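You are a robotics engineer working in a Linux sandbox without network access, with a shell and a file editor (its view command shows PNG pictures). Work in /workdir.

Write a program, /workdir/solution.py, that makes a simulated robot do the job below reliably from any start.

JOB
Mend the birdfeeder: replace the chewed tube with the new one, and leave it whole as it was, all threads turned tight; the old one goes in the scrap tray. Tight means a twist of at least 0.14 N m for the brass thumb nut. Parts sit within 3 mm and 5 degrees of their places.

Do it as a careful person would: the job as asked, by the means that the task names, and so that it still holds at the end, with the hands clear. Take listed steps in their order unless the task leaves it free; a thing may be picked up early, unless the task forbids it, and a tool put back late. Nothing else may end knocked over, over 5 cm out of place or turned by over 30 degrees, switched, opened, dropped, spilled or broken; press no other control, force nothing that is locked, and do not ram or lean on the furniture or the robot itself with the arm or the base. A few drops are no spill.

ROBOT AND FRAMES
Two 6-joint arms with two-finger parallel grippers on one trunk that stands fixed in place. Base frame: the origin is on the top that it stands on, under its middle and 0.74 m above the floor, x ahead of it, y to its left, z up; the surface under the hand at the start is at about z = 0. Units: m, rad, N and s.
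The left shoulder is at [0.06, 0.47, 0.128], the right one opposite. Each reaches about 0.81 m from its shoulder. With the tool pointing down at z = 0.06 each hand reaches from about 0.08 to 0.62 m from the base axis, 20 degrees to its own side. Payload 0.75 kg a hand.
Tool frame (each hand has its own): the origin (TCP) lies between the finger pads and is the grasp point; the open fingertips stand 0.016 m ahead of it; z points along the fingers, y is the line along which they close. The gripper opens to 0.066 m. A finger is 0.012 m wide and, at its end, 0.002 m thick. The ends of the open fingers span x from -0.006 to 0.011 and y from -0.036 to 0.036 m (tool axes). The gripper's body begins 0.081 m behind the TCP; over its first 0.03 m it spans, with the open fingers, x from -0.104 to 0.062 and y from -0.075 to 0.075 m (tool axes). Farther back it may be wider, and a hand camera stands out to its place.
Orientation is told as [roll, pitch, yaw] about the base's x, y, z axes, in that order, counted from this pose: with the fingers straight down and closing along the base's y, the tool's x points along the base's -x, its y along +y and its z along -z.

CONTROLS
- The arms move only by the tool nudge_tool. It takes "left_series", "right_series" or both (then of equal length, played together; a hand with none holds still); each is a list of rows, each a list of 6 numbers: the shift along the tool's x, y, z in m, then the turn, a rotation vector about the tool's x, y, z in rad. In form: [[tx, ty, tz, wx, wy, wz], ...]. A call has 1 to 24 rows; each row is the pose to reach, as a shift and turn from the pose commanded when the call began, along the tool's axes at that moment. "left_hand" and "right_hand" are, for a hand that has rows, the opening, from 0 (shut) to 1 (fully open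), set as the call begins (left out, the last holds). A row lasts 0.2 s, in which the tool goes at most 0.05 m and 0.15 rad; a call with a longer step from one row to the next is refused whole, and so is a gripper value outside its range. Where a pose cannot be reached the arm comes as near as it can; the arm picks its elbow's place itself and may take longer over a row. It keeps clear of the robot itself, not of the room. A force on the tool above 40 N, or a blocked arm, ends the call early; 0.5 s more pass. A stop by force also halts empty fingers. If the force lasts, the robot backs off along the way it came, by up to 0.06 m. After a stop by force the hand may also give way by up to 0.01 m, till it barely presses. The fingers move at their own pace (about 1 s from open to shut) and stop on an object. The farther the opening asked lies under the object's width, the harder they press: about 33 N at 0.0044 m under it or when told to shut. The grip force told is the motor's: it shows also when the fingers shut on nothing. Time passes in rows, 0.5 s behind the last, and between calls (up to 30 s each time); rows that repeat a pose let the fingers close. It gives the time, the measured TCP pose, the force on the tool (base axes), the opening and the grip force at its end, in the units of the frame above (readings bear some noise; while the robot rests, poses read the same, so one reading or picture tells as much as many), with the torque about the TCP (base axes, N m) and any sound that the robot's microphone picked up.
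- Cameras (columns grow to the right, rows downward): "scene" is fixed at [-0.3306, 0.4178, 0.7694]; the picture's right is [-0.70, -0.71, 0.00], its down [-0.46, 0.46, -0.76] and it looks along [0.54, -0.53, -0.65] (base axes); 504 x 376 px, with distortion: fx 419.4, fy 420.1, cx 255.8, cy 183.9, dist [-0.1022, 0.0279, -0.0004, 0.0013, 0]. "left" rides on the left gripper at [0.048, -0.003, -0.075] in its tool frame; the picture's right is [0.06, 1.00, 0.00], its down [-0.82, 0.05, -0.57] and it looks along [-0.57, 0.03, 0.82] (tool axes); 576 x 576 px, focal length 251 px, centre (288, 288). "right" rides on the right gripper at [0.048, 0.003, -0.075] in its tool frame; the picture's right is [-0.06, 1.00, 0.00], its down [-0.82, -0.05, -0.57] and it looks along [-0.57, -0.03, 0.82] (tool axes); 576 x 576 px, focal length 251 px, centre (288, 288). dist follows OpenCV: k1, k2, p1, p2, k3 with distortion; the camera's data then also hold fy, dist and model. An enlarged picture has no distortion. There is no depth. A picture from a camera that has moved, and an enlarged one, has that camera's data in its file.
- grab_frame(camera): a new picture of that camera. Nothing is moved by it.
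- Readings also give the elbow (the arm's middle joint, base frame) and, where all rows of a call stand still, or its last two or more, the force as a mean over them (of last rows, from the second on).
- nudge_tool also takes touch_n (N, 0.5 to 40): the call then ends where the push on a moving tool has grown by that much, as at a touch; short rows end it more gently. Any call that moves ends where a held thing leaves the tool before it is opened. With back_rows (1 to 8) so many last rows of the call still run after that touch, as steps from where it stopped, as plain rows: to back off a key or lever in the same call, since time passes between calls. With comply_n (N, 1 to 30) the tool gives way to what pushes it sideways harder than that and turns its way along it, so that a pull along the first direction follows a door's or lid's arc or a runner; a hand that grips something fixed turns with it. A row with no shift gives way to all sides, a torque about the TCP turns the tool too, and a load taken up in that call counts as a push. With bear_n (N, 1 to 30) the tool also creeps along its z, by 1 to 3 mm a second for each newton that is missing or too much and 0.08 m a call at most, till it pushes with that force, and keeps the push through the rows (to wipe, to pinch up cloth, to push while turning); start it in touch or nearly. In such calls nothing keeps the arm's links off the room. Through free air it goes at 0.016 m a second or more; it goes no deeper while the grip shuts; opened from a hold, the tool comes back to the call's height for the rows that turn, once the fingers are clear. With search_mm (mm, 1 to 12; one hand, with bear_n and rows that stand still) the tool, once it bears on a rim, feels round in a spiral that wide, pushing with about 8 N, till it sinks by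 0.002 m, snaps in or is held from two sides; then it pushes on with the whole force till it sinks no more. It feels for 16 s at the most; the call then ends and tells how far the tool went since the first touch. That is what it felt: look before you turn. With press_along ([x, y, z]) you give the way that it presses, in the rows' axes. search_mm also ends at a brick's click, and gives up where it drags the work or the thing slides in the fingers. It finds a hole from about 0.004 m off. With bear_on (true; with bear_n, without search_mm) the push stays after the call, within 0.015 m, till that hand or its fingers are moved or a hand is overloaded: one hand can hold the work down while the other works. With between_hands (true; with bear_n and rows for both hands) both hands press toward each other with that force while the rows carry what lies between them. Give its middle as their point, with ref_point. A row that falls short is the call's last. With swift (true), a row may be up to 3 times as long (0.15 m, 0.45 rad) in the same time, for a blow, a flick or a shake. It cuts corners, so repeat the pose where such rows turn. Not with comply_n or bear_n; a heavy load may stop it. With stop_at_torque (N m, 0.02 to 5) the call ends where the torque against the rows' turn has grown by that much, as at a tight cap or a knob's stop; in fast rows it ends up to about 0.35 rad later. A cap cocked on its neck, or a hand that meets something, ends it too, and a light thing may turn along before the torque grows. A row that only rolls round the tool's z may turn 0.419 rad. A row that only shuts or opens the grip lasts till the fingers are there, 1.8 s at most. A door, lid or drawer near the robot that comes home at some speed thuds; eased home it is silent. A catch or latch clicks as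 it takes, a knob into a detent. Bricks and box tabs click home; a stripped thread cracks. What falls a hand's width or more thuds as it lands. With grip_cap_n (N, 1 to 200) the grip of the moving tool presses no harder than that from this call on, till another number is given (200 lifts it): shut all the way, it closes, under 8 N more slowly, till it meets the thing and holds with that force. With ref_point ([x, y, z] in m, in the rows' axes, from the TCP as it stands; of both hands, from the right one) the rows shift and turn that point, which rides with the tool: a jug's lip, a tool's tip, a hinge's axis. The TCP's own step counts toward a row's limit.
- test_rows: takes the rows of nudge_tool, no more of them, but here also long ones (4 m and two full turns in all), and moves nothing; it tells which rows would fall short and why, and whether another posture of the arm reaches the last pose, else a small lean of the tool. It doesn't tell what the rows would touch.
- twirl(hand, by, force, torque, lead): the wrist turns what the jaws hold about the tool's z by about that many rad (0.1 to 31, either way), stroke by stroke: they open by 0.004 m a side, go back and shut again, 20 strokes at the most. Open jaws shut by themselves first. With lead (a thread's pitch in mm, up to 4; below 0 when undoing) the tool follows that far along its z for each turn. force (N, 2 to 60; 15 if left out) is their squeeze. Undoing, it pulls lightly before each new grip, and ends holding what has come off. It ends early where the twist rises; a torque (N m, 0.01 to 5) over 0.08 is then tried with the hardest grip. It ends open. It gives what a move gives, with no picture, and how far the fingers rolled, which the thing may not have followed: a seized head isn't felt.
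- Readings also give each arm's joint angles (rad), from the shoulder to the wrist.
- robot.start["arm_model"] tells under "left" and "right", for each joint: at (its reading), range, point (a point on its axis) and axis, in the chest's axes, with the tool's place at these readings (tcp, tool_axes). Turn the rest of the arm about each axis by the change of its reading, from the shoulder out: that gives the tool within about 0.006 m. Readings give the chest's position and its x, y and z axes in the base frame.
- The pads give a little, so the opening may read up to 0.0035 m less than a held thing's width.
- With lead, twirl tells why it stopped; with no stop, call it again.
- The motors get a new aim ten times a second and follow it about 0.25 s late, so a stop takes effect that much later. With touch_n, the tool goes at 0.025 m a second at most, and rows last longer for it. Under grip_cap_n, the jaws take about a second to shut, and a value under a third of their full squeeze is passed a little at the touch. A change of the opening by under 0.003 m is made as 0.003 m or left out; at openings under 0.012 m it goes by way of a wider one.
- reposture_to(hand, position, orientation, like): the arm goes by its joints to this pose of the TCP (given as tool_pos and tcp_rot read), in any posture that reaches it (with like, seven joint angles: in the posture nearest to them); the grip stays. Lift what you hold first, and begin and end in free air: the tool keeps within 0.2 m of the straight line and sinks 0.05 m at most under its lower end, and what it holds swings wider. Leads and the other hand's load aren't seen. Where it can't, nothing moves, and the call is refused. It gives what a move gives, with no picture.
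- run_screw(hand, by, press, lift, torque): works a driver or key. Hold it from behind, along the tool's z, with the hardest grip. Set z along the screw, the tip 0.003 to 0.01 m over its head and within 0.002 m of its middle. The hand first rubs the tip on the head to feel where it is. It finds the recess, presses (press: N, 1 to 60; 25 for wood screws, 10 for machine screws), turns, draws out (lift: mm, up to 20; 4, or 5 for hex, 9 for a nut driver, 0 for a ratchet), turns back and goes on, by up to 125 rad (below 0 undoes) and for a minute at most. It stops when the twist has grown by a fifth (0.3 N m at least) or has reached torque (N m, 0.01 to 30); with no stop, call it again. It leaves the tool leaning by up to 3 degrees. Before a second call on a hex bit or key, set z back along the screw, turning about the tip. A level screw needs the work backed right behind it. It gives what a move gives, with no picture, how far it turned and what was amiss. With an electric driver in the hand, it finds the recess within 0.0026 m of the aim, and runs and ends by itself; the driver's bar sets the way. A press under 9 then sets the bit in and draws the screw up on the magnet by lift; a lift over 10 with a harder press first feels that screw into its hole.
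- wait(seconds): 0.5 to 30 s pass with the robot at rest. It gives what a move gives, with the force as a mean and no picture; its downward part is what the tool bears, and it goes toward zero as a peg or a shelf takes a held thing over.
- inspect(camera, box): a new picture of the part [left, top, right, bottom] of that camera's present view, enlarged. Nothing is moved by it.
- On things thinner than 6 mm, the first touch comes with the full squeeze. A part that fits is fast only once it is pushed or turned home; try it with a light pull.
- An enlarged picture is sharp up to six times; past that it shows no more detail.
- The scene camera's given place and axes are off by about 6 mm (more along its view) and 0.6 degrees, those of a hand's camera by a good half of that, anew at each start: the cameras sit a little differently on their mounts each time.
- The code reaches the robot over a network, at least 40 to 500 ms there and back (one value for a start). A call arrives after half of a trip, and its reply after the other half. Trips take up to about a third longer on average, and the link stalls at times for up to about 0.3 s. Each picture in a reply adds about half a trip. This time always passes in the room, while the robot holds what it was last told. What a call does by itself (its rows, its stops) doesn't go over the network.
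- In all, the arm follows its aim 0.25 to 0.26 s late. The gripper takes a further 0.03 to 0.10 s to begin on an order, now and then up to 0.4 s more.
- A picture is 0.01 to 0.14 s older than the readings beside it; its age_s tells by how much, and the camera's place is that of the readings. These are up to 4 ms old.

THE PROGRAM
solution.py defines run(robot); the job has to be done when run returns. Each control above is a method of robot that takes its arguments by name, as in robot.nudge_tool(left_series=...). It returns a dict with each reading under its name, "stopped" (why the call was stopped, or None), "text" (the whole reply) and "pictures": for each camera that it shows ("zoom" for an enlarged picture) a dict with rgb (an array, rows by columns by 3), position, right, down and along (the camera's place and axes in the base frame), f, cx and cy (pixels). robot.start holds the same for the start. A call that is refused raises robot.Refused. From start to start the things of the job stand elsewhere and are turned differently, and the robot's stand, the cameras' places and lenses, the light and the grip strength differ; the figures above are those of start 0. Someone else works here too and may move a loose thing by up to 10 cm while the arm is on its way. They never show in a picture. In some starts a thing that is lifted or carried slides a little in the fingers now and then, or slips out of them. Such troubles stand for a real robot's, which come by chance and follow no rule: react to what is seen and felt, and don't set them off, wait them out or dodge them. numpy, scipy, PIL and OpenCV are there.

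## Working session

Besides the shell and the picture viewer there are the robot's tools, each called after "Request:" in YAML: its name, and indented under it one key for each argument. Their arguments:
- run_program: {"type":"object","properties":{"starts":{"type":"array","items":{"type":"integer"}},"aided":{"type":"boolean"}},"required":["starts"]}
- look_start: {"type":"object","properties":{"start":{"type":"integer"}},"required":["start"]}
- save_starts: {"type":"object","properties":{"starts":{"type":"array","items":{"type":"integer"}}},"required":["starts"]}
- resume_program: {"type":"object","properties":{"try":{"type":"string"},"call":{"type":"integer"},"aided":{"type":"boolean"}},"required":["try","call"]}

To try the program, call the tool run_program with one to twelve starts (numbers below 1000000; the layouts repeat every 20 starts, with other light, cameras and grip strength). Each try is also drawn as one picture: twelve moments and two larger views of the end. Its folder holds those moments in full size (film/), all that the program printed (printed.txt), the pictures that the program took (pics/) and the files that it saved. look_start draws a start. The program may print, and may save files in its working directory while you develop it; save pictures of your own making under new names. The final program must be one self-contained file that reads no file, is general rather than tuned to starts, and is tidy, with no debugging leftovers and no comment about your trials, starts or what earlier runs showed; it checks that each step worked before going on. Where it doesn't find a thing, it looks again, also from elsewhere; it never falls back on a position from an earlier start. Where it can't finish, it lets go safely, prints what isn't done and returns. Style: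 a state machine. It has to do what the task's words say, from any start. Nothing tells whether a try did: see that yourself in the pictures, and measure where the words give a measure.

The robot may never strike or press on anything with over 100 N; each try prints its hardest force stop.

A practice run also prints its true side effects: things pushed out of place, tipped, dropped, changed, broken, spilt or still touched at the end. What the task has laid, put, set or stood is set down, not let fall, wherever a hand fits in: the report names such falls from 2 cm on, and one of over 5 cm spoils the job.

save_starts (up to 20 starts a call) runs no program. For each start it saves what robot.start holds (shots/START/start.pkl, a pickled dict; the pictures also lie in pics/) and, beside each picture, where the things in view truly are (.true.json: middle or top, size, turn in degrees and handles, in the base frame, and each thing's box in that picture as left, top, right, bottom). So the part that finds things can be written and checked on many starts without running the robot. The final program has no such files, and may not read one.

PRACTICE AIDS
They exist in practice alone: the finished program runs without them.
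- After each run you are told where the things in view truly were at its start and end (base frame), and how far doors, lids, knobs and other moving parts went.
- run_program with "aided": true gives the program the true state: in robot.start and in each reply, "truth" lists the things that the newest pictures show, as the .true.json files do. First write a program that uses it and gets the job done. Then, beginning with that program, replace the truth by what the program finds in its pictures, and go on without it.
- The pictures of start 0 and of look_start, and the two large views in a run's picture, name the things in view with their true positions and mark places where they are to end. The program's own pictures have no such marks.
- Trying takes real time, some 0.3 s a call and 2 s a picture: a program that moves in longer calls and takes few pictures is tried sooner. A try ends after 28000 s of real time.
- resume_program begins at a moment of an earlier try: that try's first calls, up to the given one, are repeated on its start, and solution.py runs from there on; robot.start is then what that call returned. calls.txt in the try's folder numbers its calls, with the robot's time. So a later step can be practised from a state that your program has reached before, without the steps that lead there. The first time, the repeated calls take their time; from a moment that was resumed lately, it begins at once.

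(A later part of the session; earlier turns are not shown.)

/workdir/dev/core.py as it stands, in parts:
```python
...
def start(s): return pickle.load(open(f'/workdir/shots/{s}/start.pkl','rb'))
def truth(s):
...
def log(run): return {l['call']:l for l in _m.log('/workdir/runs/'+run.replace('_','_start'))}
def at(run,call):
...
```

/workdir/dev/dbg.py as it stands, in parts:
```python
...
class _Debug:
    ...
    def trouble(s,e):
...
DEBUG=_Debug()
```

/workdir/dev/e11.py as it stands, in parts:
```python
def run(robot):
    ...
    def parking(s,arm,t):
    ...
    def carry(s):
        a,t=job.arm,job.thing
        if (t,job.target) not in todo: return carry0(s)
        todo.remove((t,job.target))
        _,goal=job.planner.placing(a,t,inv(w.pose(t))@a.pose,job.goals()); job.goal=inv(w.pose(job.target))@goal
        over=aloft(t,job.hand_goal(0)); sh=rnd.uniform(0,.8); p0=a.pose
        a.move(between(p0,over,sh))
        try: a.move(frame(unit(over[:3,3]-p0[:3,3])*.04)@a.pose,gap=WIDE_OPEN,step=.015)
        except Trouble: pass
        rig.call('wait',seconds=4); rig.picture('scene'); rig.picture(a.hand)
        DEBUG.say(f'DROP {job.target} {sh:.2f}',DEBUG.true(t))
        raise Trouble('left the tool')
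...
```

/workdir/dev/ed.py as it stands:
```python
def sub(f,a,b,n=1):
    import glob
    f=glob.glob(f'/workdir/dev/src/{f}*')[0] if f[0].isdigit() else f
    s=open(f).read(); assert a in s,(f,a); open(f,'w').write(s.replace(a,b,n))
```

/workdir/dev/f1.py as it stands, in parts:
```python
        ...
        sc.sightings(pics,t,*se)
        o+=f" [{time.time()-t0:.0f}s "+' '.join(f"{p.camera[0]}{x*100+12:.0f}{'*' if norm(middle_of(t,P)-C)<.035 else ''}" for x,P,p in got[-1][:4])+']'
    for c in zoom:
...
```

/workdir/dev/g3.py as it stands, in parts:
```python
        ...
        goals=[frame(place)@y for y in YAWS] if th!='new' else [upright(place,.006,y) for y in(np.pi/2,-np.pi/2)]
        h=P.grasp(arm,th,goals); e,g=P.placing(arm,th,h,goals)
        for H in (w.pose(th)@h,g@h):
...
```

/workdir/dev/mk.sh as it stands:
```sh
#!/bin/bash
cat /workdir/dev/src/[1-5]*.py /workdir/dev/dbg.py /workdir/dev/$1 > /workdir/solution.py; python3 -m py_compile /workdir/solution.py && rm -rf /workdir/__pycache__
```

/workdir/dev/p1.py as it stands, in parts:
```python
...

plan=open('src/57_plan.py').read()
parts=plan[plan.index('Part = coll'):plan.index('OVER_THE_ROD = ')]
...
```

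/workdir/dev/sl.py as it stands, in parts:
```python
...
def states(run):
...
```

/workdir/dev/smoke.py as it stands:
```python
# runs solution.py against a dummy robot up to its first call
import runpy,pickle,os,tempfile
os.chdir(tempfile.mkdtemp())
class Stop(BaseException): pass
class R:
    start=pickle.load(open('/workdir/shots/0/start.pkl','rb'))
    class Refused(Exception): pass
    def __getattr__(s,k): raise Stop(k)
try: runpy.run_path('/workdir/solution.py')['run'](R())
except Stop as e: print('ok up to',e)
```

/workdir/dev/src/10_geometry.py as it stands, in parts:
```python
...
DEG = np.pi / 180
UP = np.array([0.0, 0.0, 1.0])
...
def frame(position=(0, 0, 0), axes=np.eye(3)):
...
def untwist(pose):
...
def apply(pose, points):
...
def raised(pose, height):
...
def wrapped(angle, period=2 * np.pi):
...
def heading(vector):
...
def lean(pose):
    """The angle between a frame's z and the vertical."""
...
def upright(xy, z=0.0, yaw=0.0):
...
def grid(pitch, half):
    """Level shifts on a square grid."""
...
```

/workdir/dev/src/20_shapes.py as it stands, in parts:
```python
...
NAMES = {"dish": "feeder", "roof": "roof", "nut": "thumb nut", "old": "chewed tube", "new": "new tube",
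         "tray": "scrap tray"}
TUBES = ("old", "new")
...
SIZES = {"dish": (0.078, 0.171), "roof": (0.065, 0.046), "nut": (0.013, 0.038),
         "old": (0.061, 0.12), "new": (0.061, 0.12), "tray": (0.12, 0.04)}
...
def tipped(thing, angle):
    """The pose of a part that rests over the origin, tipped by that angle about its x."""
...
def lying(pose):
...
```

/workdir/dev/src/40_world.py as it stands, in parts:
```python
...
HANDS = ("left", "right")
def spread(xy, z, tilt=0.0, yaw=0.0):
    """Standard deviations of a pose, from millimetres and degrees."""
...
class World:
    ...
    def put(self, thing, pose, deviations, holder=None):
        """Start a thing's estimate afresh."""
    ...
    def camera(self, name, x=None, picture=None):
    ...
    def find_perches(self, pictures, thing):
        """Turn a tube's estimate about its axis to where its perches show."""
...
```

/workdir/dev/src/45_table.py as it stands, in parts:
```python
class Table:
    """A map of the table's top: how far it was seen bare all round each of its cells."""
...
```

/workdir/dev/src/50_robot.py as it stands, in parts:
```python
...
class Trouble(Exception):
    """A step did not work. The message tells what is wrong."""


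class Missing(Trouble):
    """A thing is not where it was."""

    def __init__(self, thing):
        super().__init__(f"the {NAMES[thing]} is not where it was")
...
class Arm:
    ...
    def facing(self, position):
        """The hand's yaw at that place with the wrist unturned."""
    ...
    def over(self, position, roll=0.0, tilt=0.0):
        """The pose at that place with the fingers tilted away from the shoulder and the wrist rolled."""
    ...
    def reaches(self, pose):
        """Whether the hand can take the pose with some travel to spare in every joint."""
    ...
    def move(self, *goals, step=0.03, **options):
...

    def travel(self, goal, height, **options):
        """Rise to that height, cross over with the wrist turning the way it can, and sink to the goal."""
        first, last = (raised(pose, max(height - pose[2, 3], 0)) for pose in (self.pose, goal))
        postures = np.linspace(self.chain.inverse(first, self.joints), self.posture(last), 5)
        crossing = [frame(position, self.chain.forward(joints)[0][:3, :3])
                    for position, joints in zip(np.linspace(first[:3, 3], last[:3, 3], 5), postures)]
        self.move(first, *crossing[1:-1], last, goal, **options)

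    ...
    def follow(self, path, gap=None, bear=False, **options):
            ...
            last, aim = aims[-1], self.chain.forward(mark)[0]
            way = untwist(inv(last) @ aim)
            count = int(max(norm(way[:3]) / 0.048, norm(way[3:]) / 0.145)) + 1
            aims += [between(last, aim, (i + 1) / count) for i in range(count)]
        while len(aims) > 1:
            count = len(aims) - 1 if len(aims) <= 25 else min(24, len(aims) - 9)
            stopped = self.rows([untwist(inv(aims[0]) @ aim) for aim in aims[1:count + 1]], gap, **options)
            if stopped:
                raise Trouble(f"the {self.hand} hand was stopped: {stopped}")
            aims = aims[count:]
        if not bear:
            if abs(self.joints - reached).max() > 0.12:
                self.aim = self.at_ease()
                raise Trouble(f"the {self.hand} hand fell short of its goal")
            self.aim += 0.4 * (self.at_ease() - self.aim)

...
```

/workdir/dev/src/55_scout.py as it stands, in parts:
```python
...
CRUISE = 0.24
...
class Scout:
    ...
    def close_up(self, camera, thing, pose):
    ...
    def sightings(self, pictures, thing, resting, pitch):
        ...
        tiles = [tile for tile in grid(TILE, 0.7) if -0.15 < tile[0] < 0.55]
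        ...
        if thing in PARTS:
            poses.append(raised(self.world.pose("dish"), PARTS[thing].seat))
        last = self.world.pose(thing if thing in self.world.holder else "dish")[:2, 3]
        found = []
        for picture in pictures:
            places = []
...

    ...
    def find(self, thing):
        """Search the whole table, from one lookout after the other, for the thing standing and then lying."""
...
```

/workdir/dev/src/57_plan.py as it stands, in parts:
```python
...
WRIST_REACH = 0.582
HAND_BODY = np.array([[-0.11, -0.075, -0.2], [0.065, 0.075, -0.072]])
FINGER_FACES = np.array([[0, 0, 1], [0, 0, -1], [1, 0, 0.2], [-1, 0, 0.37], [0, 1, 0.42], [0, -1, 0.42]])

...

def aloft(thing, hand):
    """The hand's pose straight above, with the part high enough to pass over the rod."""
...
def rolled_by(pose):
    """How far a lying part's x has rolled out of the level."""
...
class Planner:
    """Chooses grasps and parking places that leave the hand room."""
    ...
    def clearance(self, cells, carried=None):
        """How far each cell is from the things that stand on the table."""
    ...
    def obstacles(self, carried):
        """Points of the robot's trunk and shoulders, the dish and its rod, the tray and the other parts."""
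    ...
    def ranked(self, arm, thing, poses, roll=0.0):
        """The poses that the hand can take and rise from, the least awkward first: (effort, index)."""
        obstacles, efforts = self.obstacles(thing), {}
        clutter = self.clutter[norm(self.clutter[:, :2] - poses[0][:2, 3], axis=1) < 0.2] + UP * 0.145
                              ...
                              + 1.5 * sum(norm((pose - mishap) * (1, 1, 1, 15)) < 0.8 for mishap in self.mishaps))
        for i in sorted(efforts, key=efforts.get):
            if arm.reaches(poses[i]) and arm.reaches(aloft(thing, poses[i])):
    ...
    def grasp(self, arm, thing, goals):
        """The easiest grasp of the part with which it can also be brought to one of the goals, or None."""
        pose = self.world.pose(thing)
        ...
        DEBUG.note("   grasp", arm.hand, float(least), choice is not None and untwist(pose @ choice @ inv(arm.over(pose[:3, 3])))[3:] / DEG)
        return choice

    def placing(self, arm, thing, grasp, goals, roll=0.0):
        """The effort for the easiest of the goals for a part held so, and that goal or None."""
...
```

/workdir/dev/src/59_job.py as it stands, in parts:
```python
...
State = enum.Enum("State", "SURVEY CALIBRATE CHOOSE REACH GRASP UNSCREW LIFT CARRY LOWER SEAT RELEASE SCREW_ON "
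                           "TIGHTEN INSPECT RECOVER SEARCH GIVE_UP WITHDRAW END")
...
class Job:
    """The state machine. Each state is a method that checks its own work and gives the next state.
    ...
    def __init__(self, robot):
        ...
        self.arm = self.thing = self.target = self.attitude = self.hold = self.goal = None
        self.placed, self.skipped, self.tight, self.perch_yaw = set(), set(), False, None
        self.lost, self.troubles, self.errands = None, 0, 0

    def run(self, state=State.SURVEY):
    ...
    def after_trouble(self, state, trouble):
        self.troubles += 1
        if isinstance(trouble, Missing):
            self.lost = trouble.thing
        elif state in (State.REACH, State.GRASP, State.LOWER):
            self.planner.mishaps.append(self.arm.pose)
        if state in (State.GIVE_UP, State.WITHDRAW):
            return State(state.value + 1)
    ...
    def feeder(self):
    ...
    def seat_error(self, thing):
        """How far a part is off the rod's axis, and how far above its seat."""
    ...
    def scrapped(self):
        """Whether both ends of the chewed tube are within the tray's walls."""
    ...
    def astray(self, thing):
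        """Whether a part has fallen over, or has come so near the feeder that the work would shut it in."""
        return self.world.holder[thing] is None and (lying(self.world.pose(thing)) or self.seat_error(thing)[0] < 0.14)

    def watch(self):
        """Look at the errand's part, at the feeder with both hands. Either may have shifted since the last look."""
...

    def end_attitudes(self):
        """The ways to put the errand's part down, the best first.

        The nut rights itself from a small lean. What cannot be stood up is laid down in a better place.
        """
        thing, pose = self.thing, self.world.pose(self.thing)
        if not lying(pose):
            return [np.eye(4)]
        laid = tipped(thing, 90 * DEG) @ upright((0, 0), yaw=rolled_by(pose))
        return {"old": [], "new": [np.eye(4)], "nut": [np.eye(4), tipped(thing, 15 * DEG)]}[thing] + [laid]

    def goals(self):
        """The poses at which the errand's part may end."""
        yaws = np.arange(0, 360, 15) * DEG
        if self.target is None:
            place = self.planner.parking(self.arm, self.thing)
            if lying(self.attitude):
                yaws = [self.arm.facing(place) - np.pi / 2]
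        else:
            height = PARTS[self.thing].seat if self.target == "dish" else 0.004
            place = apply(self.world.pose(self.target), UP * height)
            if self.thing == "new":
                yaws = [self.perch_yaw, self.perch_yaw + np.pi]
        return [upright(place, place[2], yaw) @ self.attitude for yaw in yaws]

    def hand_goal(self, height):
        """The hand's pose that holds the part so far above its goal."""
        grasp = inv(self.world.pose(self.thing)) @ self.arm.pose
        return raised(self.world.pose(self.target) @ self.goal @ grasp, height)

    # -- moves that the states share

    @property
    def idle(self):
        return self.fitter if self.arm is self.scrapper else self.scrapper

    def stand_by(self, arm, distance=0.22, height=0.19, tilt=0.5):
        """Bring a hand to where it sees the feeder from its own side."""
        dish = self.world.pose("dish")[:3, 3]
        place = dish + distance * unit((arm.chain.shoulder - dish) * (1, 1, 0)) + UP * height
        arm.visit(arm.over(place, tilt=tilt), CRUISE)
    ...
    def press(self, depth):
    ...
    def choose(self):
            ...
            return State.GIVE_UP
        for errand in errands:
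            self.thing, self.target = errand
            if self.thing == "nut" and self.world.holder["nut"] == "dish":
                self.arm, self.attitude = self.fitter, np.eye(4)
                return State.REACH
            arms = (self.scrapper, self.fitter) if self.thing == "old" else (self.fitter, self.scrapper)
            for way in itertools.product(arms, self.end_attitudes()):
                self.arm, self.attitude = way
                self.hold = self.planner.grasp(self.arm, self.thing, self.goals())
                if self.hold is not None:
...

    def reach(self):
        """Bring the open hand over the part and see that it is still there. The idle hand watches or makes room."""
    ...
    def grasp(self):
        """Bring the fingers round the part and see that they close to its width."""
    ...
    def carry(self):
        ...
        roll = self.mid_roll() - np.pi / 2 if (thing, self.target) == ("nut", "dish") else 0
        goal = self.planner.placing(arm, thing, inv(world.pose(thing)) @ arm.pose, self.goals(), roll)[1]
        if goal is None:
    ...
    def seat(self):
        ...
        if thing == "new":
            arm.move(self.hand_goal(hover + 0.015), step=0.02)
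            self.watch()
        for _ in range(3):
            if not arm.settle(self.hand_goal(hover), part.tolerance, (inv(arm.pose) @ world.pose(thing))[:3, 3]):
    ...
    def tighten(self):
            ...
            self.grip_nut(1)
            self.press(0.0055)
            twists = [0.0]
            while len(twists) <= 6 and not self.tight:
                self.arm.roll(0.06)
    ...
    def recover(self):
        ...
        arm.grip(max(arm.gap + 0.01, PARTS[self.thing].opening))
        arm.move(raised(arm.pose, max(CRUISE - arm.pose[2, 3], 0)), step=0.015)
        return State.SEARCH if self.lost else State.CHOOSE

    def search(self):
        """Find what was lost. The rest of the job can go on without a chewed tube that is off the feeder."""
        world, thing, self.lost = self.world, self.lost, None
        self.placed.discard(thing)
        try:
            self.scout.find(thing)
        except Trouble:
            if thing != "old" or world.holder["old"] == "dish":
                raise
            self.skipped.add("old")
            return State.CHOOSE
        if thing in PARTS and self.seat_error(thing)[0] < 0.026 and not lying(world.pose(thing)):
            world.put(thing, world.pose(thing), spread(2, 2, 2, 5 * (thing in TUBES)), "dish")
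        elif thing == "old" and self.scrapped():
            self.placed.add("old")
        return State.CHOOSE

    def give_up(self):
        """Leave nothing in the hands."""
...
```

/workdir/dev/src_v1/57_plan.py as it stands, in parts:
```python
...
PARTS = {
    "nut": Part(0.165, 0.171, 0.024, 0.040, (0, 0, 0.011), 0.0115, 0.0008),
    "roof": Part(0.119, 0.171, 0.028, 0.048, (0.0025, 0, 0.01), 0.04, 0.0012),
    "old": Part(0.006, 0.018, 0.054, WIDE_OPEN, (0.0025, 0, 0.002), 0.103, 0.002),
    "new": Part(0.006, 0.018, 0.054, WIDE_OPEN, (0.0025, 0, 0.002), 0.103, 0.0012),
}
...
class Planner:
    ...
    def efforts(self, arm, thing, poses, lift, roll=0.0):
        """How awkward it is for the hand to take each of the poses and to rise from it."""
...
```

```bash
cd /workdir/dev; cp -r src src_v2; cat > /tmp/ed1.py <<'E'
from ed import sub
# --- robot
sub('50','''    """A step did not work. The message tells what is wrong."""

''','''    """A step did not work. The message tells what is wrong."""


class Blocked(Trouble):
    """The arm met something on its way."""

''')
sub('50','''                raise Trouble(f"the {self.hand} hand was stopped: {stopped}")''',
'''                kind = Blocked if "force" in stopped or "blocked" in stopped else Trouble
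                raise kind(f"the {self.hand} hand was stopped: {stopped}")''')
sub('50','''    def travel(self, goal, height, **options):
        """Rise to that height, cross over with the wrist turning the way it can, and sink to the goal."""
        first, last = (raised(pose, max(height - pose[2, 3], 0)) for pose in (self.pose, goal))
''','''    def risen(self, height):
        """The pose straight above at that height, or as near to it as the arm reaches."""
        poses = (raised(self.pose, rise) for rise in np.linspace(max(height - self.pose[2, 3], 0), 0, 8))
        return next((pose for pose in poses if self.reaches(pose)), self.pose)

    def travel(self, goal, height, **options):
        """Rise to that height, cross over with the wrist turning the way it can, and sink to the goal."""
        first, last = self.risen(height), raised(goal, max(height - goal[2, 3], 0))
''')
# --- scout
sub('55','''            poses.append(raised(self.world.pose("dish"), PARTS[thing].seat))
''','''            poses.append(raised(self.world.pose("dish"), PARTS[thing].seat))
        if thing == "roof":
            poses.append(raised(self.world.pose("new"), PARTS["roof"].seat - PARTS["new"].seat))
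''')
# --- planner
sub('57','''HAND_BODY = np.array([[-0.11, -0.075, -0.2], [0.065, 0.075, -0.072]])
''','''WRIST_SPAN = 0.6
HAND_BODY = np.array([[-0.11, -0.075, -0.23], [0.065, 0.075, -0.072]])
''')
sub('57','''def aloft(thing, hand):''','''def off_the_body(hand, points):
    """How far points are from the body of a hand at that pose."""
    local = apply(inv(hand), points)
    return np.maximum(HAND_BODY[0] - local, local - HAND_BODY[1]).max(-1)


def aloft(thing, hand):''')
s=open('src/57_plan.py').read()
a=s.index('        obstacles, efforts = self.obstacles(thing), {}'); b=s.index('        for i in sorted(efforts')
s=s[:a]+'''        obstacles, efforts, part = self.obstacles(thing), {}, PARTS[thing]
        # Wherever the table was not seen bare, something tall may stand.
        clutter = self.clutter[norm(self.clutter[:, :2] - poses[0][:2, 3], axis=1) < 0.28]
        columns = clutter[:, None] + np.outer((0.07, 0.145, 0.22), UP)
        corners = np.stack(np.meshgrid(*HAND_BODY.T), -1).reshape(-1, 3)
        fingers = np.r_[0.016, 0.072, 0.012, 0.009, [part.opening / 2 + 0.009] * 2]
        for i, pose in enumerate(poses):
            wrist = arm.wrist(pose)
            if (max(norm(wrist), norm(arm.wrist(aloft(thing, pose)))) > WRIST_REACH
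                    or abs(wrist + arm.chain.shoulder)[1] > WRIST_SPAN):
                continue
            room = min(off_the_body(pose, obstacles).min(), apply(pose, corners)[:, 2].min())
            if room > 0:
                local, slant = apply(inv(pose), obstacles), np.pi - lean(pose)
                finger_room = (local[abs(local[:, 1]) > part.width / 3] @ FINGER_FACES.T - fingers).max(1).min()
                crowding = np.clip(0.03 - off_the_body(pose, columns).min(1), 0, 0.04).sum()
                efforts[i] = (norm(untwist(inv(arm.over(pose[:3, 3], roll)) @ pose)[3:]) + slant * (4 + 2 * slant)
                              + 200 * max(0.025 - room, 0) + 400 * max(0.004 - finger_room, 0)
                              + (1 + 3 * slant) * crowding
                              + 1.5 * sum(norm((pose - mishap) * (1, 1, 1, 15)) < 0.8 for mishap in self.mishaps))
'''+s[b:]
open('src/57_plan.py','w').write(s)
sub('57','''        """The easiest grasp of the part with which it can also be brought to one of the goals, or None."""''',
'''        """The effort for the easiest grasp with which the part can also reach a goal, and that grasp or None."""''')
sub('57','''        return choice
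''','''        return least, choice
''')
# --- job
sub('59','''        self.placed, self.skipped, self.tight, self.perch_yaw = set(), set(), False, None
        self.lost, self.troubles, self.errands = None, 0, 0
''','''        self.placed, self.skipped, self.laid_down = set(), set(), set()
        self.tight, self.perch_yaw, self.lost, self.troubles, self.errands = False, None, None, 0, 0
''')
sub('59','''        self.troubles += 1
        if isinstance(trouble, Missing):
            self.lost = trouble.thing
        elif state in (State.REACH, State.GRASP, State.LOWER):
            self.planner.mishaps.append(self.arm.pose)
''','''        """Take note of what went wrong, so that it is not tried the same way again and again."""
        weight = 4 if isinstance(trouble, Blocked) else 1
        self.troubles += weight
        if isinstance(trouble, Missing):
            self.lost = trouble.thing
        elif state is State.LOWER:
            self.planner.mishaps += [self.hand_goal(0)] * weight
        elif state in (State.REACH, State.GRASP) and self.hold is not None:
            self.planner.mishaps += [self.world.pose(self.thing) @ self.hold] * weight
''')
sub('59','''        """Whether a part has fallen over, or has come so near the feeder that the work would shut it in."""
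        return self.world.holder[thing] is None and (lying(self.world.pose(thing)) or self.seat_error(thing)[0] < 0.14)
''','''        """Whether a loose part has fallen over, rests on another, or would be shut in by work at the feeder."""
        pose = self.world.pose(thing)
        return not self.world.holder[thing] and (lying(pose) or pose[2, 3] > 0.05 or self.seat_error(thing)[0] < 0.14)
''')
s=open('src/59_job.py').read()
a=s.index('    def end_attitudes'); b=s.index('    def hand_goal')
s=s[:a]+'''    def end_attitudes(self):
        """The ways to put the errand's part down, each with the effort that it leaves for later.

        The nut rights itself from a small lean. What is hard to stand up is first laid down in a better place.
        """
        thing, pose = self.thing, self.world.pose(self.thing)
        if not lying(pose):
            return [(np.eye(4), 0)]
        laid = [(tipped(thing, 90 * DEG) @ upright((0, 0), yaw=rolled_by(pose)), 20)]
        if thing == "old":
            return laid
        return ([(np.eye(4), 0)] + [(tipped(thing, 15 * DEG), 6)] * (thing == "nut")
                + laid * (thing not in self.laid_down))

    def goals(self, attitude):
        """The poses at which the errand's part may end."""
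        yaws = np.arange(0, 360, 15) * DEG
        if self.target is None:
            place = self.planner.parking(self.arm, self.thing)
            if lying(attitude):
                yaws = [self.arm.facing(place) + (1 - self.arm.side) * np.pi / 2]
        else:
            height = PARTS[self.thing].seat if self.target == "dish" else 0.004
            place = apply(self.world.pose(self.target), UP * height)
            if self.thing == "new":
                yaws = [self.perch_yaw, self.perch_yaw + np.pi]
        return [upright(place, place[2], yaw) @ attitude for yaw in yaws]

    def plan(self, arm):
        """Find the easiest way for that arm to run the errand. Tells whether there is one."""
        self.arm, self.attitude, self.hold, least = arm, np.eye(4), None, np.inf
        if self.thing == "nut" and self.world.holder["nut"] == "dish":
            return True
        for attitude, later in self.end_attitudes():
            effort, hold = self.planner.grasp(arm, self.thing, self.goals(attitude))
            if effort + later < least:
                self.attitude, self.hold, least = attitude, hold, effort + later
        return self.hold is not None

'''+s[b:]
a=s.index('        for errand in errands:'); b=s.index('    def reach(')
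s=s[:a]+'''        for errand in errands:
            self.thing, self.target = errand
            arms = (self.scrapper, self.fitter) if self.thing == "old" else (self.fitter, self.scrapper)
            if any(self.plan(arm) for arm in arms):
                return State.REACH
        print(f"There is no way to carry the {NAMES[self.thing]}.")
        return self.do_without(self.thing)

'''+s[b:]
a=s.index('    def search('); b=s.index('    def give_up(')
s=s[:a]+'''    def search(self):
        """Find what was lost. A part that fell is set down anew, even if it fell into its place."""
        world, thing, self.lost = self.world, self.lost, None
        self.placed.discard(thing)
        self.laid_down.discard(thing)
        try:
            self.scout.find(thing)
        except Trouble as trouble:
            print(f"SEARCH: {trouble}")
            return self.do_without(thing)
        if thing in PARTS and self.seat_error(thing)[0] < 0.026 and not lying(world.pose(thing)):
            world.put(thing, world.pose(thing), spread(2, 2, 2, 5 * (thing in TUBES)), "dish")
        return State.CHOOSE

'''+s[b:]
open('src/59_job.py','w').write(s)
sub('59','''    def end_attitudes(self):''','''    def do_without(self, thing):
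        """The mending can go on without a chewed tube that is off the feeder, but without nothing else."""
        if thing != "old" or self.world.holder["old"] == "dish":
            return State.GIVE_UP
        self.skipped.add("old")
        return State.CHOOSE

    def end_attitudes(self):''')
sub('59','self.goals(), roll)','self.goals(self.attitude), roll)')
sub('59','''            arm.move(self.hand_goal(hover + 0.015), step=0.02)
            self.watch()
''','''            world.find_perches([self.scout.close_up(hand, thing, world.pose(thing)) for hand in HANDS], thing)
            arm.move(self.hand_goal(hover + 0.015), step=0.02)
            self.watch()
''')
sub('59','''            self.press(0.0055)
            twists = [0.0]
            while len(twists) <= 6 and''','''            self.press(0.0045)
            twists = [0.0]
            while len(twists) <= 8 and''')
sub('59','''        arm.move(raised(arm.pose, max(CRUISE - arm.pose[2, 3], 0)), step=0.015)''','''        arm.move(arm.risen(CRUISE), step=0.015)''')
E
python3 /tmp/ed1.py 2>&1 || PYTHONPATH=. python3 /tmp/ed1.py; sed -i 's/h=P.grasp(arm,th,goals);/h=P.grasp(arm,th,goals)[1];/' g3.py; sed -i 's/job.goals())/job.goals(job.attitude))/' e11.py; time python3 g3.py > g3_after.txt; diff g3_before.txt g3_after.txt | grep '^>'
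```

```text
Traceback (most recent call last):
  File "/tmp/ed1.py", line 1, in <module>
    from ed import sub
ModuleNotFoundError: No module named 'ed'
>  1 6 | nut [29 43] t0 r-5 c4 | roof [30 55] t0 r-3 c5 path12 | new t0 r-74 c5
> 10 6 | nut [28 37] t0 r-6 c2 | roof [30 49] t0 r-5 c7 path9 | new t0 r3 c10
> 19 6 | nut [ 27 -54] t0 r-4 c32 | roof [ 27 -39] t0 r-9 c20 path24 | new t0 r-28 c24
>  2 6 | nut [28 39] t0 r5 c2 | roof [30 51] t0 r5 c5 path11 | new t0 r82 c13
>  3 6 | nut [28 39] t0 r5 c7 | roof [30 51] t0 r5 c5 path12 | new t0 r15 c5
>  5 6 | nut [29 51] t0 r5 c6 | roof [29 39] t0 r4 c6 path12 | new t0 r-9 c5
>  6 6 | nut [29 37] t0 r-7 c5 | roof [30 50] t0 r-7 c7 path10 | new t0 r32 c4
>  7 6 | nut [28 52] t0 r2 c7 | roof [32 41] t0 r-2 c3 path10 | new t0 r-14 c7
>  8 6 | nut [24 31] t0 r-3 c4 | roof [30 49] t0 r-5 c7 path12 | new t0 r-3 c19
> 12 6 | nut [28 36] t0 r-3 c6 | roof [30 49] t0 r-5 c7 path9 | new t0 r9 c8
> 13 6 | nut [29 36] t0 r-4 c6 | roof [30 49] t0 r-5 c7 path12 | new t0 r26 c14
> 15 6 | nut [29 41] t0 r-0 c1 | roof [29 53] t0 r0 c5 path11 | new t0 r22 c14
> 17 6 | nut [27 37] t0 r10 c2 | roof [30 48] t0 r-2 c7 path7 | new t0 r51 c9
> 18 6 | nut [22 30] t0 r2 c5 | roof [29 40] t0 r2 c6 path10 | new t0 r-2 c16
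> 23 6 | nut [28 39] t0 r5 c7 | roof [30 51] t0 r5 c5 path12 | new t0 r31 c5
> 31 6 | nut [21 28] t0 r7 c8 | roof [29 38] t0 r6 c5 path11 | new t0 r-5 c18
> 39 6 | nut [ 13 -25] t0 r-3 c10 | roof [ 26 -36] t0 r-1 c17 path25 | new t10 r87 c16
> 43 6 | nut [29 51] t0 r5 c6 | roof [29 39] t0 r4 c6 path14 | new t0 r17 c5
> 59 6 | nut [ 13 -26] t0 r-3 c11 | roof [ 26 -36] t0 r-1 c17 path25 | new t10 r4 c13
real	0m45.116s
user	0m44.410s
sys	0m0.658s
```

```bash
cd /workdir/dev; cat > g4.py <<'E'
from core import *
import glob
from sl import states
rnd=np.random.default_rng(int(sys.argv[1]))
for d in sorted(glob.glob('/workdir/runs/022_*')):
    n=int(d.split('start')[1]); S=[s for s in states(d) if s['state']=='CHOOSE']; s=S[0]; T=truth(n%20)
    pts=[np.c_[np.linspace(-.3,.8,100),np.full(100,.69),np.full(100,z)] for z in np.arange(0,.23,.02)]
    for k,x in T.items():
        if 'carton' in k or 'leaf' in k:
            u=np.mgrid[-1:1:21j,-1:1:11j,-1:1:11j].reshape(3,-1).T
            if 'leaf' in k: u[:,1]*=(1-u[:,2])/2
            pts.append(apply(upright(x['centre'],x['centre'][2],x['yaw']*DEG),u*np.array(x['size'])/2))
    pts=np.concatenate(pts)
    for th in ('nut','nut','new'):
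        class R: start=start(n%20)
        job=Job(R); w=job.world; vars(w).update(copy.deepcopy(s['world']))
        for k,v in s['job'].items(): setattr(job,k,job.rig.arms.get(v) if k in('arm','fitter','scrapper') else copy.copy(v))
        t=Table.__new__(Table); t.cells=grid(t.PITCH,.8); t.room=s['room'].astype(float); P=job.planner=Planner(w,t); P.clutter=s['clutter'].astype(float)
        f=job.fitter; c=t.cells
        w.put('old',raised(w.pose('tray'),.004),spread(0,0),'tray')
        if th=='nut': w.put('new',raised(w.pose('dish'),.006),spread(0,0),'dish')
        else:
            w.holder['old']='dish'; p=P.parking(f,'nut'); w.holder['old']='tray'
            w.put('nut',frame(p),spread(0,0)); w.put('roof',frame(P.parking(f,'roof')),spread(0,0))
        ok=(t.room>SIZES[th][0])&(P.clearance(c,th)>SIZES[th][0])&(c[:,1]*f.side>0)&(c[:,0]>.1)&(c[:,0]<.36)
        p=c[ok][rnd.integers(ok.sum())]; w.put(th,upright(p,0,rnd.uniform(0,6.28))@tipped(th,90*DEG),spread(0,0))
        o=f'{n} {th} {np.round(p[:2]*100).astype(int)}'; t0=time.time()
        while lying(w.pose(th)):
            job.thing,job.target=th,None
            if not any(job.plan(a) for a in (f,job.scrapper)): o+=' NO WAY'; break
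            e,g=P.placing(job.arm,th,job.hold,job.goals(job.attitude)); e0=P.grasp(job.arm,th,job.goals(job.attitude))[0]
            o+=f' | {job.arm.hand[0]} e{e0:.0f} to {np.round(g[:2,3]*100).astype(int)} l{lean(g)/DEG:.0f}'+''.join(f' t{180-lean(H)/DEG:.0f} c{min(off_the_body(H,pts).min()*100,20):.0f}' for H in(w.pose(th)@job.hold,g@job.hold))
            w.put(th,g,spread(0,0)); job.laid_down.add(th)
        print(o,f'{time.time()-t0:.0f}s')
E
PYTHONPATH=. python3 - <<'E'
from ed import sub
sub('59','''        print(f"There is no way to carry the {NAMES[self.thing]}.")
''','''        if self.thing == "old" and self.scrapped():
            self.placed.add("old")
            return State.CHOOSE
        print(f"There is no way to carry the {NAMES[self.thing]}.")
''')
sub('59','''        if self.target:
            self.placed.add(self.thing)
''','''        if self.target:
            self.placed.add(self.thing)
        elif lying(self.attitude):
            self.laid_down.add(self.thing)
''')
E
timeout 550 python3 g4.py 1
```

```text
100 nut [25 28] | l e12 to [29 38] l15 t25 c3 t50 c6 1s
100 nut [26  7] | r e52 to [ 31 -43] l0 t55 c-5 t35 c5 0s
100 new [33 26] | l e14 to [30 26] l0 t5 c2 t85 c9 1s
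101 nut [34 53] | l e14 to [30 52] l15 t20 c-2 t55 c5 1s
101 nut [21 46] | l e20 to [30 52] l0 t40 c0 t50 c6 0s
101 new [23 63] | l e16 to [19 28] l90 t25 c-1 t25 c9 | l e15 to [13 26] l0 t10 c14 t80 c3 2s
102 nut [17 24] | l e10 to [30 47] l15 t45 c15 t30 c4 1s
102 nut [13 25] | l e2 to [30 49] l90 t0 c12 t0 c10 | l e11 to [30 47] l15 t30 c1 t45 c4 2s
102 new [28 20] | l e15 to [22 29] l0 t30 c7 t60 c13 1s
103 nut [21 54] | l e13 to [30 49] l15 t30 c1 t45 c10 1s
103 nut [16 32] | l e9 to [30 49] l15 t30 c8 t45 c10 1s
103 new [16 31] | l e19 to [13 24] l0 t40 c6 t50 c10 2s
104 nut [ 34 -54] | r e8 to [ 25 -32] l90 t0 c20 t0 c20 | r e12 to [ 24 -31] l15 t30 c20 t45 c20 2s
104 nut [ 20 -63] NO WAY 0s
104 new [ 19 -19] | r e19 to [ 24 -24] l0 t0 c20 t90 c20 1s
106 nut [21 15] | l e7 to [30 38] l90 t15 c4 t15 c6 | l e10 to [29 36] l15 t45 c5 t30 c1 2s
106 nut [30 41] | l e2 to [30 38] l90 t0 c5 t0 c6 | l e10 to [29 36] l15 t45 c5 t30 c1 2s
106 new [35 25] | l e12 to [13 28] l0 t30 c7 t60 c9 2s
108 nut [34 23] | l e7 to [30 48] l90 t0 c-2 t0 c6 | l e10 to [30 46] l15 t45 c5 t30 c1 2s
108 nut [21 46] NO WAY 0s
108 new [26 22] | l e20 to [16 25] l0 t5 c-0 t85 c6 1s
110 nut [25 48] | l e7 to [30 48] l90 t5 c6 t5 c9 | l e10 to [30 46] l15 t45 c2 t30 c2 2s
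110 nut [24 44] | l e7 to [30 48] l90 t10 c8 t10 c7 | l e10 to [30 46] l15 t45 c2 t30 c2 2s
110 new [24 25] | l e14 to [20 23] l0 t5 c2 t85 c18 1s
114 nut [24 36] | l e4 to [26 32] l90 t0 c13 t0 c8 | l e11 to [25 31] l15 t40 c7 t35 c1 2s
114 nut [14 35] | l e11 to [26 32] l90 t25 c11 t25 c3 | l e11 to [25 31] l15 t40 c7 t35 c1 2s
114 new [26 19] | l e12 to [37 28] l0 t30 c6 t60 c4 1s
119 nut [ 14 -33] | r e6 to [ 17 -26] l90 t20 c20 t20 c20 | r e12 to [ 15 -25] l15 t30 c20 t45 c20 2s
119 nut [ 19 -26] | r e13 to [ 15 -25] l15 t25 c20 t50 c20 1s
119 new [ 20 -35] | r e7 to [ 21 -27] l90 t20 c20 t20 c20 | r e15 to [ 15 -25] l0 t10 c20 t80 c20 2s
```

```bash
cd /workdir/dev; cat > p4.py <<'E'
from core import *
import glob
out=[]
for d in sorted(glob.glob('/workdir/runs/02[12]_*')+glob.glob('/workdir/runs/016_*')):
    run=d.split('/')[-1].replace('start',''); L=log(run); cs=sorted(L)
    k=[i for i,c in enumerate(cs) if L[c]['tag']=='SEAT new']
    if k:
        i=k[0]; w,_,T=at(run,cs[i]); pics=[at(run,c)[1] for c in cs[i-2:i]]
        w.perches_known=set(TUBES)
        y0=heading(w.pose('new')[:,0]); w.base['new']=w.base['new']@upright((0,0),yaw=.31)
        w.find_perches(pics,'new'); y=heading(w.pose('new')[:,0])
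        out.append(f"{run} {pics[0].camera[0]}{pics[1].camera[0]} {wrapped(y-y0,np.pi)/DEG:.0f}")
    log.cache_clear()
print(out); print(DEBUG.lines[-1]); print(DEBUG.lines[-2])
E
python3 p4.py
```

```text
['021_15 lr -72', '021_19 rl 32', '022_100 lr 86', '022_101 lr -8', '022_102 lr 32', '022_103 lr -44', '022_108 lr 76', '022_110 lr -24', '022_114 lr -40', '022_119 rl 16']
   perches [ 5.  5.  5.  4.  3.  3.  3.  3.  3.  5.  5.  6.  7.  8.  9. 10.  9.  7.  7.  7.  8.  8.  9.  9.  8.  7.  7.  7.  7.  5.]
   perches [5. 6. 6. 6. 8. 7. 7. 6. 4. 4. 4. 4. 4. 3. 3. 3. 3. 2. 2. 2. 3. 3. 3. 4. 4. 4. 4. 4. 5. 5.]
```

```bash
cd /workdir/dev; sed -i 's/w.perches_known=set(TUBES)/w.perches_known=set(TUBES); w.joints=dict(pics[-1].joints)/' p4.py; python3 p4.py; PYTHONPATH=. python3 - <<'E'
from ed import sub
sub('57','''            wrist = arm.wrist(pose)
            if (max(norm(wrist), norm(arm.wrist(aloft(thing, pose)))) > WRIST_REACH
                    or abs(wrist + arm.chain.shoulder)[1] > WRIST_SPAN):
''','''            wrist = arm.wrist(pose)
            if max(norm(wrist), norm(arm.wrist(aloft(thing, pose)))) > WRIST_REACH:
''')
sub('57','''                              + (1 + 3 * slant) * crowding
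''','''                              + 300 * max(abs(wrist + arm.chain.shoulder)[1] - WRIST_SPAN, 0)
                              + (1 + 3 * slant) * crowding
''')
E
```

```text
['021_15 lr -0', '021_19 rl -0', '022_100 lr -0', '022_101 lr -0', '022_102 lr 2', '022_103 lr -20', '022_108 lr 2', '022_110 lr -2', '022_114 lr -2', '022_119 rl -0']
   perches [28. 28. 28. 24. 24. 24. 21. 17. 14. 18. 30. 41. 55. 42. 25. 12. 12.  6. 11. 15. 22. 24. 25. 26. 20. 23. 26. 29. 30. 28.]
   perches [22. 27. 21. 19. 19. 14.  8.  4. 13. 19. 25. 44. 52. 40. 32. 11.  4.  2. 12. 25. 17. 19. 18. 21. 23. 20. 21. 22. 20. 17.]
```

```bash
cd /workdir/dev; cat > src/00_head.py <<'E'
"""Mend the birdfeeder: swap its chewed tube for the new one.

The thumb nut is undone and parked with the roof, the chewed tube goes into the scrap tray, the new tube is
seated with its perches where the old ones were, the roof goes back on and the nut is screwed down tight.

Everything is found in the pictures, by fitting models of the things' edges. The same fits correct the
readings of the arms and the places of the cameras. The job itself is the state machine in the class Job.
"""

E
./mk.sh e0.py && python3 smoke.py; grep -c "WRIST_SPAN" src/57_plan.py
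```

```text
ok up to nudge_tool
2
```

Request:
run_program:
  starts: [200,201,202,203,204,205,206,207,208,209]

```text
start 200: the program ran to its end; ended at 798 s after 396 calls; force stops 0; side effects: none; picture: runs/023_start200/film.png
truly, at the start (base frame, m): new tube middle [0.173, 0.26, 0.06], turned -116.0 degrees; feeder roof middle [0.15, 0.03, 0.142], turned -90.0 degrees; brass thumb nut middle [0.15, 0.03, 0.184], turned -90.0 degrees; chewed tube middle [0.15, 0.03, 0.066], turned -90.0 degrees; scrap top [0.15, -0.24, 0.004], turned -90.0 degrees; feeder leaflet middle [0.462, -0.042, 0.133], turned -73.0 degrees; feeder dish middle [0.15, 0.03, 0.086], turned -90.0 degrees; scrap tray middle [0.15, -0.24, 0.02], turned -90.0 degrees; bird seed carton middle [0.53, 0.4, 0.095], turned -78.0 degrees
truly, at the end (base frame, m): new tube middle [0.152, 0.027, 0.066], turned -90.0 degrees; feeder roof middle [0.152, 0.026, 0.142], turned -99.0 degrees; brass thumb nut middle [0.152, 0.027, 0.184], turned 152.0 degrees; chewed tube middle [0.149, -0.237, 0.064], turned -60.0 degrees; scrap top [0.15, -0.24, 0.004], turned -90.0 degrees; bird seed carton middle [0.53, 0.4, 0.095], turned -78.0 degrees; scrap tray middle [0.15, -0.24, 0.02], turned -90.0 degrees
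   twists [0.16, 0.19, 0.22, 0.28, 0.26]
The feeder is mended.

start 201: the program ran to its end; ended at 828 s after 399 calls; force stops 0; side effects: none; picture: runs/023_start201/film.png
truly, at the start (base frame, m): new tube middle [0.239, 0.269, 0.06], turned 43.0 degrees; feeder roof middle [0.15, 0.08, 0.142], turned -90.0 degrees; brass thumb nut middle [0.15, 0.08, 0.184], turned -90.0 degrees; chewed tube middle [0.15, 0.08, 0.066], turned -90.0 degrees; scrap top [0.15, -0.19, 0.004], turned -90.0 degrees; bird seed carton middle [0.53, 0.45, 0.095], turned -78.0 degrees; feeder leaflet middle [0.441, 0.068, 0.133], turned -94.0 degrees; scrap tray middle [0.15, -0.19, 0.02], turned -90.0 degrees
truly, at the end (base frame, m): new tube middle [0.151, 0.077, 0.066], turned 88.0 degrees; feeder roof middle [0.151, 0.076, 0.142], turned -100.0 degrees; brass thumb nut middle [0.151, 0.076, 0.184], turned 135.0 degrees; chewed tube middle [0.151, -0.184, 0.064], turned -119.0 degrees; scrap top [0.15, -0.19, 0.004], turned -90.0 degrees; bird seed carton middle [0.53, 0.45, 0.095], turned -78.0 degrees; scrap tray middle [0.15, -0.19, 0.02], turned -90.0 degrees
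   twists [0.25, 0.17, 0.13, 0.23, 0.29, 0.35]
The feeder is mended.

start 202: the program ran to its end; ended at 680 s after 401 calls; force stops 0; side effects: none; picture: runs/023_start202/film.png
truly, at the start (base frame, m): new tube middle [0.132, 0.183, 0.06], turned -172.0 degrees; feeder roof middle [0.15, 0.03, 0.142], turned -90.0 degrees; brass thumb nut middle [0.15, 0.03, 0.184], turned -90.0 degrees; chewed tube middle [0.15, 0.03, 0.066], turned -90.0 degrees; scrap top [0.15, -0.24, 0.004], turned -90.0 degrees; feeder leaflet middle [0.469, 0.068, 0.133], turned -81.0 degrees; feeder dish middle [0.15, 0.03, 0.086], turned -90.0 degrees; scrap tray middle [0.15, -0.24, 0.02], turned -90.0 degrees; bird seed carton middle [0.53, 0.4, 0.095], turned -78.0 degrees
truly, at the end (base frame, m): new tube middle [0.156, 0.02, 0.066], turned -93.0 degrees; feeder roof middle [0.156, 0.02, 0.142], turned -103.0 degrees; brass thumb nut middle [0.156, 0.021, 0.184], turned 129.0 degrees; chewed tube middle [0.153, -0.239, 0.064], turned -136.0 degrees; scrap top [0.15, -0.24, 0.004], turned -90.0 degrees; bird seed carton middle [0.53, 0.4, 0.095], turned -78.0 degrees; scrap tray middle [0.15, -0.24, 0.02], turned -90.0 degrees
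   twists [0.24, 0.24, 0.17, 0.16, 0.23, 0.34, 0.36]
The feeder is mended.

start 203: the program ran to its end; ended at 941 s after 467 calls; force stops 0; side effects: none; picture: runs/023_start203/film.png
truly, at the start (base frame, m): new tube middle [0.252, 0.225, 0.06], turned 147.0 degrees; feeder roof middle [0.15, 0.03, 0.142], turned -90.0 degrees; brass thumb nut middle [0.15, 0.03, 0.184], turned -90.0 degrees; chewed tube middle [0.15, 0.03, 0.066], turned -90.0 degrees; scrap top [0.15, -0.24, 0.004], turned -90.0 degrees; feeder leaflet middle [0.454, -0.069, 0.133], turned -87.0 degrees; feeder dish middle [0.15, 0.03, 0.086], turned -90.0 degrees; scrap tray middle [0.15, -0.24, 0.02], turned -90.0 degrees; bird seed carton middle [0.53, 0.4, 0.095], turned -78.0 degrees
truly, at the end (base frame, m): new tube middle [0.157, 0.025, 0.066], turned 65.0 degrees; feeder roof middle [0.157, 0.024, 0.142], turned -124.0 degrees; brass thumb nut middle [0.157, 0.024, 0.184], turned 125.0 degrees; chewed tube middle [0.151, -0.237, 0.064], turned -121.0 degrees; scrap top [0.15, -0.24, 0.004], turned -90.0 degrees; bird seed carton middle [0.53, 0.4, 0.095], turned -78.0 degrees; scrap tray middle [0.15, -0.24, 0.02], turned -90.0 degrees
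CARRY: the new tube has slid too far in the fingers
   twists [0.09, 0.2, 0.22, 0.25, 0.28, 0.23, 0.23, 0.23]
   twists [0.22, 0.18, 0.18, 0.23, 0.33, 0.23, 0.23, 0.32]
   twists [0.27, 0.24]
The feeder is mended.

start 204: the program ran to its end; ended at 732 s after 426 calls; force stops 0; side effects: none; picture: runs/023_start204/film.png
truly, at the start (base frame, m): new tube middle [0.107, -0.271, 0.06], turned 69.0 degrees; feeder roof middle [0.15, -0.03, 0.142], turned 90.0 degrees; brass thumb nut middle [0.15, -0.03, 0.184], turned 90.0 degrees; chewed tube middle [0.15, -0.03, 0.066], turned 90.0 degrees; scrap top [0.15, 0.24, 0.004], turned 90.0 degrees; feeder dish middle [0.15, -0.03, 0.086], turned 90.0 degrees; scrap tray middle [0.15, 0.24, 0.02], turned 90.0 degrees
truly, at the end (base frame, m): new tube middle [0.153, -0.03, 0.066], turned -88.0 degrees; feeder roof middle [0.153, -0.029, 0.142], turned 174.0 degrees; brass thumb nut middle [0.154, -0.029, 0.184], turned 128.0 degrees; chewed tube middle [0.152, 0.239, 0.064], turned 120.0 degrees; scrap tray middle [0.15, 0.24, 0.02], turned 90.0 degrees
LIFT: the left hand was stopped: stopped in row 11 (left hand): the held thing left the tool; the commanded pose is now the measured one
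REACH: the roof is not where it was
   twists [0.18, 0.27, 0.3]
The feeder is mended.

start 205: the program ran to its end; ended at 823 s after 411 calls; force stops 0; side effects: none; picture: runs/023_start205/film.png
truly, at the start (base frame, m): new tube middle [0.212, 0.237, 0.06], turned 24.0 degrees; feeder roof middle [0.15, 0.03, 0.142], turned -90.0 degrees; brass thumb nut middle [0.15, 0.03, 0.184], turned -90.0 degrees; chewed tube middle [0.15, 0.03, 0.066], turned -90.0 degrees; scrap top [0.15, -0.24, 0.004], turned -90.0 degrees; feeder leaflet middle [0.464, -0.065, 0.133], turned -78.0 degrees; feeder dish middle [0.15, 0.03, 0.086], turned -90.0 degrees; scrap tray middle [0.15, -0.24, 0.02], turned -90.0 degrees; bird seed carton middle [0.53, 0.4, 0.095], turned -78.0 degrees
truly, at the end (base frame, m): new tube middle [0.151, 0.023, 0.066], turned 84.0 degrees; feeder roof middle [0.151, 0.024, 0.142], turned -105.0 degrees; brass thumb nut middle [0.151, 0.024, 0.184], turned 143.0 degrees; chewed tube middle [0.153, -0.239, 0.064], turned -136.0 degrees; scrap top [0.15, -0.24, 0.004], turned -90.0 degrees; bird seed carton middle [0.53, 0.4, 0.095], turned -78.0 degrees; scrap tray middle [0.15, -0.24, 0.02], turned -90.0 degrees
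   twists [0.22, 0.22, 0.23, 0.28, 0.33]
The feeder is mended.

start 206: the program ran to its end; ended at 694 s after 397 calls; force stops 0; side effects: none; picture: runs/023_start206/film.png
truly, at the start (base frame, m): new tube middle [0.209, 0.198, 0.06], turned -42.0 degrees; feeder roof middle [0.15, 0.03, 0.142], turned -90.0 degrees; brass thumb nut middle [0.15, 0.03, 0.184], turned -90.0 degrees; chewed tube middle [0.15, 0.03, 0.066], turned -90.0 degrees; scrap top [0.15, -0.24, 0.004], turned -90.0 degrees; feeder leaflet middle [0.45, -0.056, 0.133], turned -74.0 degrees; scrap tray middle [0.15, -0.24, 0.02], turned -90.0 degrees; feeder dish middle [0.15, 0.03, 0.086], turned -90.0 degrees; bird seed carton middle [0.53, 0.4, 0.095], turned -78.0 degrees
truly, at the end (base frame, m): new tube middle [0.153, 0.024, 0.066], turned -95.0 degrees; feeder roof middle [0.154, 0.024, 0.142], turned -104.0 degrees; brass thumb nut middle [0.153, 0.025, 0.184], turned 128.0 degrees; chewed tube middle [0.149, -0.235, 0.064], turned -135.0 degrees; scrap top [0.15, -0.24, 0.004], turned -90.0 degrees; bird seed carton middle [0.53, 0.4, 0.095], turned -78.0 degrees; scrap tray middle [0.15, -0.24, 0.02], turned -90.0 degrees
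   twists [0.2, 0.23, 0.27, 0.16, 0.2, 0.27, 0.33]
The feeder is mended.

start 207: the program ran to its end; ended at 847 s after 396 calls; force stops 0; side effects: none; picture: runs/023_start207/film.png
truly, at the start (base frame, m): new tube middle [0.217, 0.278, 0.06], turned 87.0 degrees; feeder roof middle [0.15, 0.03, 0.142], turned -90.0 degrees; brass thumb nut middle [0.15, 0.03, 0.184], turned -90.0 degrees; chewed tube middle [0.15, 0.03, 0.066], turned -90.0 degrees; scrap top [0.15, -0.24, 0.004], turned -90.0 degrees; feeder leaflet middle [0.425, 0.033, 0.133], turned -107.0 degrees; feeder dish middle [0.15, 0.03, 0.086], turned -90.0 degrees; bird seed carton middle [0.53, 0.4, 0.095], turned -78.0 degrees; scrap tray middle [0.15, -0.24, 0.02], turned -90.0 degrees
truly, at the end (base frame, m): new tube middle [0.153, 0.031, 0.066], turned 87.0 degrees; feeder roof middle [0.153, 0.03, 0.142], turned -101.0 degrees; brass thumb nut middle [0.153, 0.03, 0.184], turned 149.0 degrees; chewed tube middle [0.15, -0.236, 0.064], turned -120.0 degrees; scrap top [0.15, -0.24, 0.004], turned -90.0 degrees; bird seed carton middle [0.53, 0.4, 0.095], turned -78.0 degrees; scrap tray middle [0.15, -0.24, 0.02], turned -90.0 degrees
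   twists [0.18, 0.19, 0.26, 0.28]
The feeder is mended.

start 208: the program ran to its end; ended at 630 s after 395 calls; force stops 0; side effects: none; picture: runs/023_start208/film.png
truly, at the start (base frame, m): new tube middle [0.071, 0.273, 0.06], turned -56.0 degrees; feeder roof middle [0.15, 0.08, 0.142], turned -90.0 degrees; brass thumb nut middle [0.15, 0.08, 0.184], turned -90.0 degrees; chewed tube middle [0.15, 0.08, 0.066], turned -90.0 degrees; scrap top [0.15, -0.19, 0.004], turned -90.0 degrees; bird seed carton middle [0.53, 0.45, 0.095], turned -78.0 degrees; feeder leaflet middle [0.461, 0.1, 0.133], turned -104.0 degrees; scrap tray middle [0.15, -0.19, 0.02], turned -90.0 degrees
truly, at the end (base frame, m): new tube middle [0.155, 0.073, 0.066], turned 88.0 degrees; feeder roof middle [0.155, 0.073, 0.142], turned -99.0 degrees; brass thumb nut middle [0.155, 0.073, 0.184], turned -32.0 degrees; chewed tube middle [0.15, -0.184, 0.064], turned -119.0 degrees; scrap top [0.15, -0.19, 0.004], turned -90.0 degrees; bird seed carton middle [0.53, 0.45, 0.095], turned -78.0 degrees; scrap tray middle [0.15, -0.19, 0.02], turned -90.0 degrees; feeder leaflet middle [0.461, 0.1, 0.133], turned -104.0 degrees
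   twists [0.13, 0.18, 0.22, 0.23, 0.21, 0.15, 0.03, 0.13]
   twists [0.28, 0.34]
The feeder is mended.

start 209: the program ran to its end; ended at 700 s after 416 calls; force stops 0; side effects: none; picture: runs/023_start209/film.png
truly, at the start (base frame, m): new tube middle [0.08, 0.189, 0.06], turned 158.0 degrees; feeder roof middle [0.15, 0.03, 0.142], turned -90.0 degrees; brass thumb nut middle [0.15, 0.03, 0.184], turned -90.0 degrees; chewed tube middle [0.15, 0.03, 0.066], turned -90.0 degrees; scrap top [0.15, -0.24, 0.004], turned -90.0 degrees; feeder leaflet middle [0.429, 0.028, 0.133], turned -94.0 degrees; feeder dish middle [0.15, 0.03, 0.086], turned -90.0 degrees; scrap tray middle [0.15, -0.24, 0.02], turned -90.0 degrees; bird seed carton middle [0.53, 0.4, 0.095], turned -78.0 degrees
truly, at the end (base frame, m): new tube middle [0.152, 0.028, 0.066], turned -95.0 degrees; feeder roof middle [0.152, 0.028, 0.142], turned -103.0 degrees; brass thumb nut middle [0.152, 0.029, 0.184], turned 145.0 degrees; chewed tube middle [0.149, -0.237, 0.064], turned -75.0 degrees; scrap top [0.15, -0.24, 0.004], turned -90.0 degrees; bird seed carton middle [0.53, 0.4, 0.095], turned -78.0 degrees; scrap tray middle [0.15, -0.24, 0.02], turned -90.0 degrees
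   twists [0.12, 0.13, 0.13, 0.24, 0.16, 0.1, 0.18, 0.2]
   twists [0.25, 0.26]
The feeder is mended.
```

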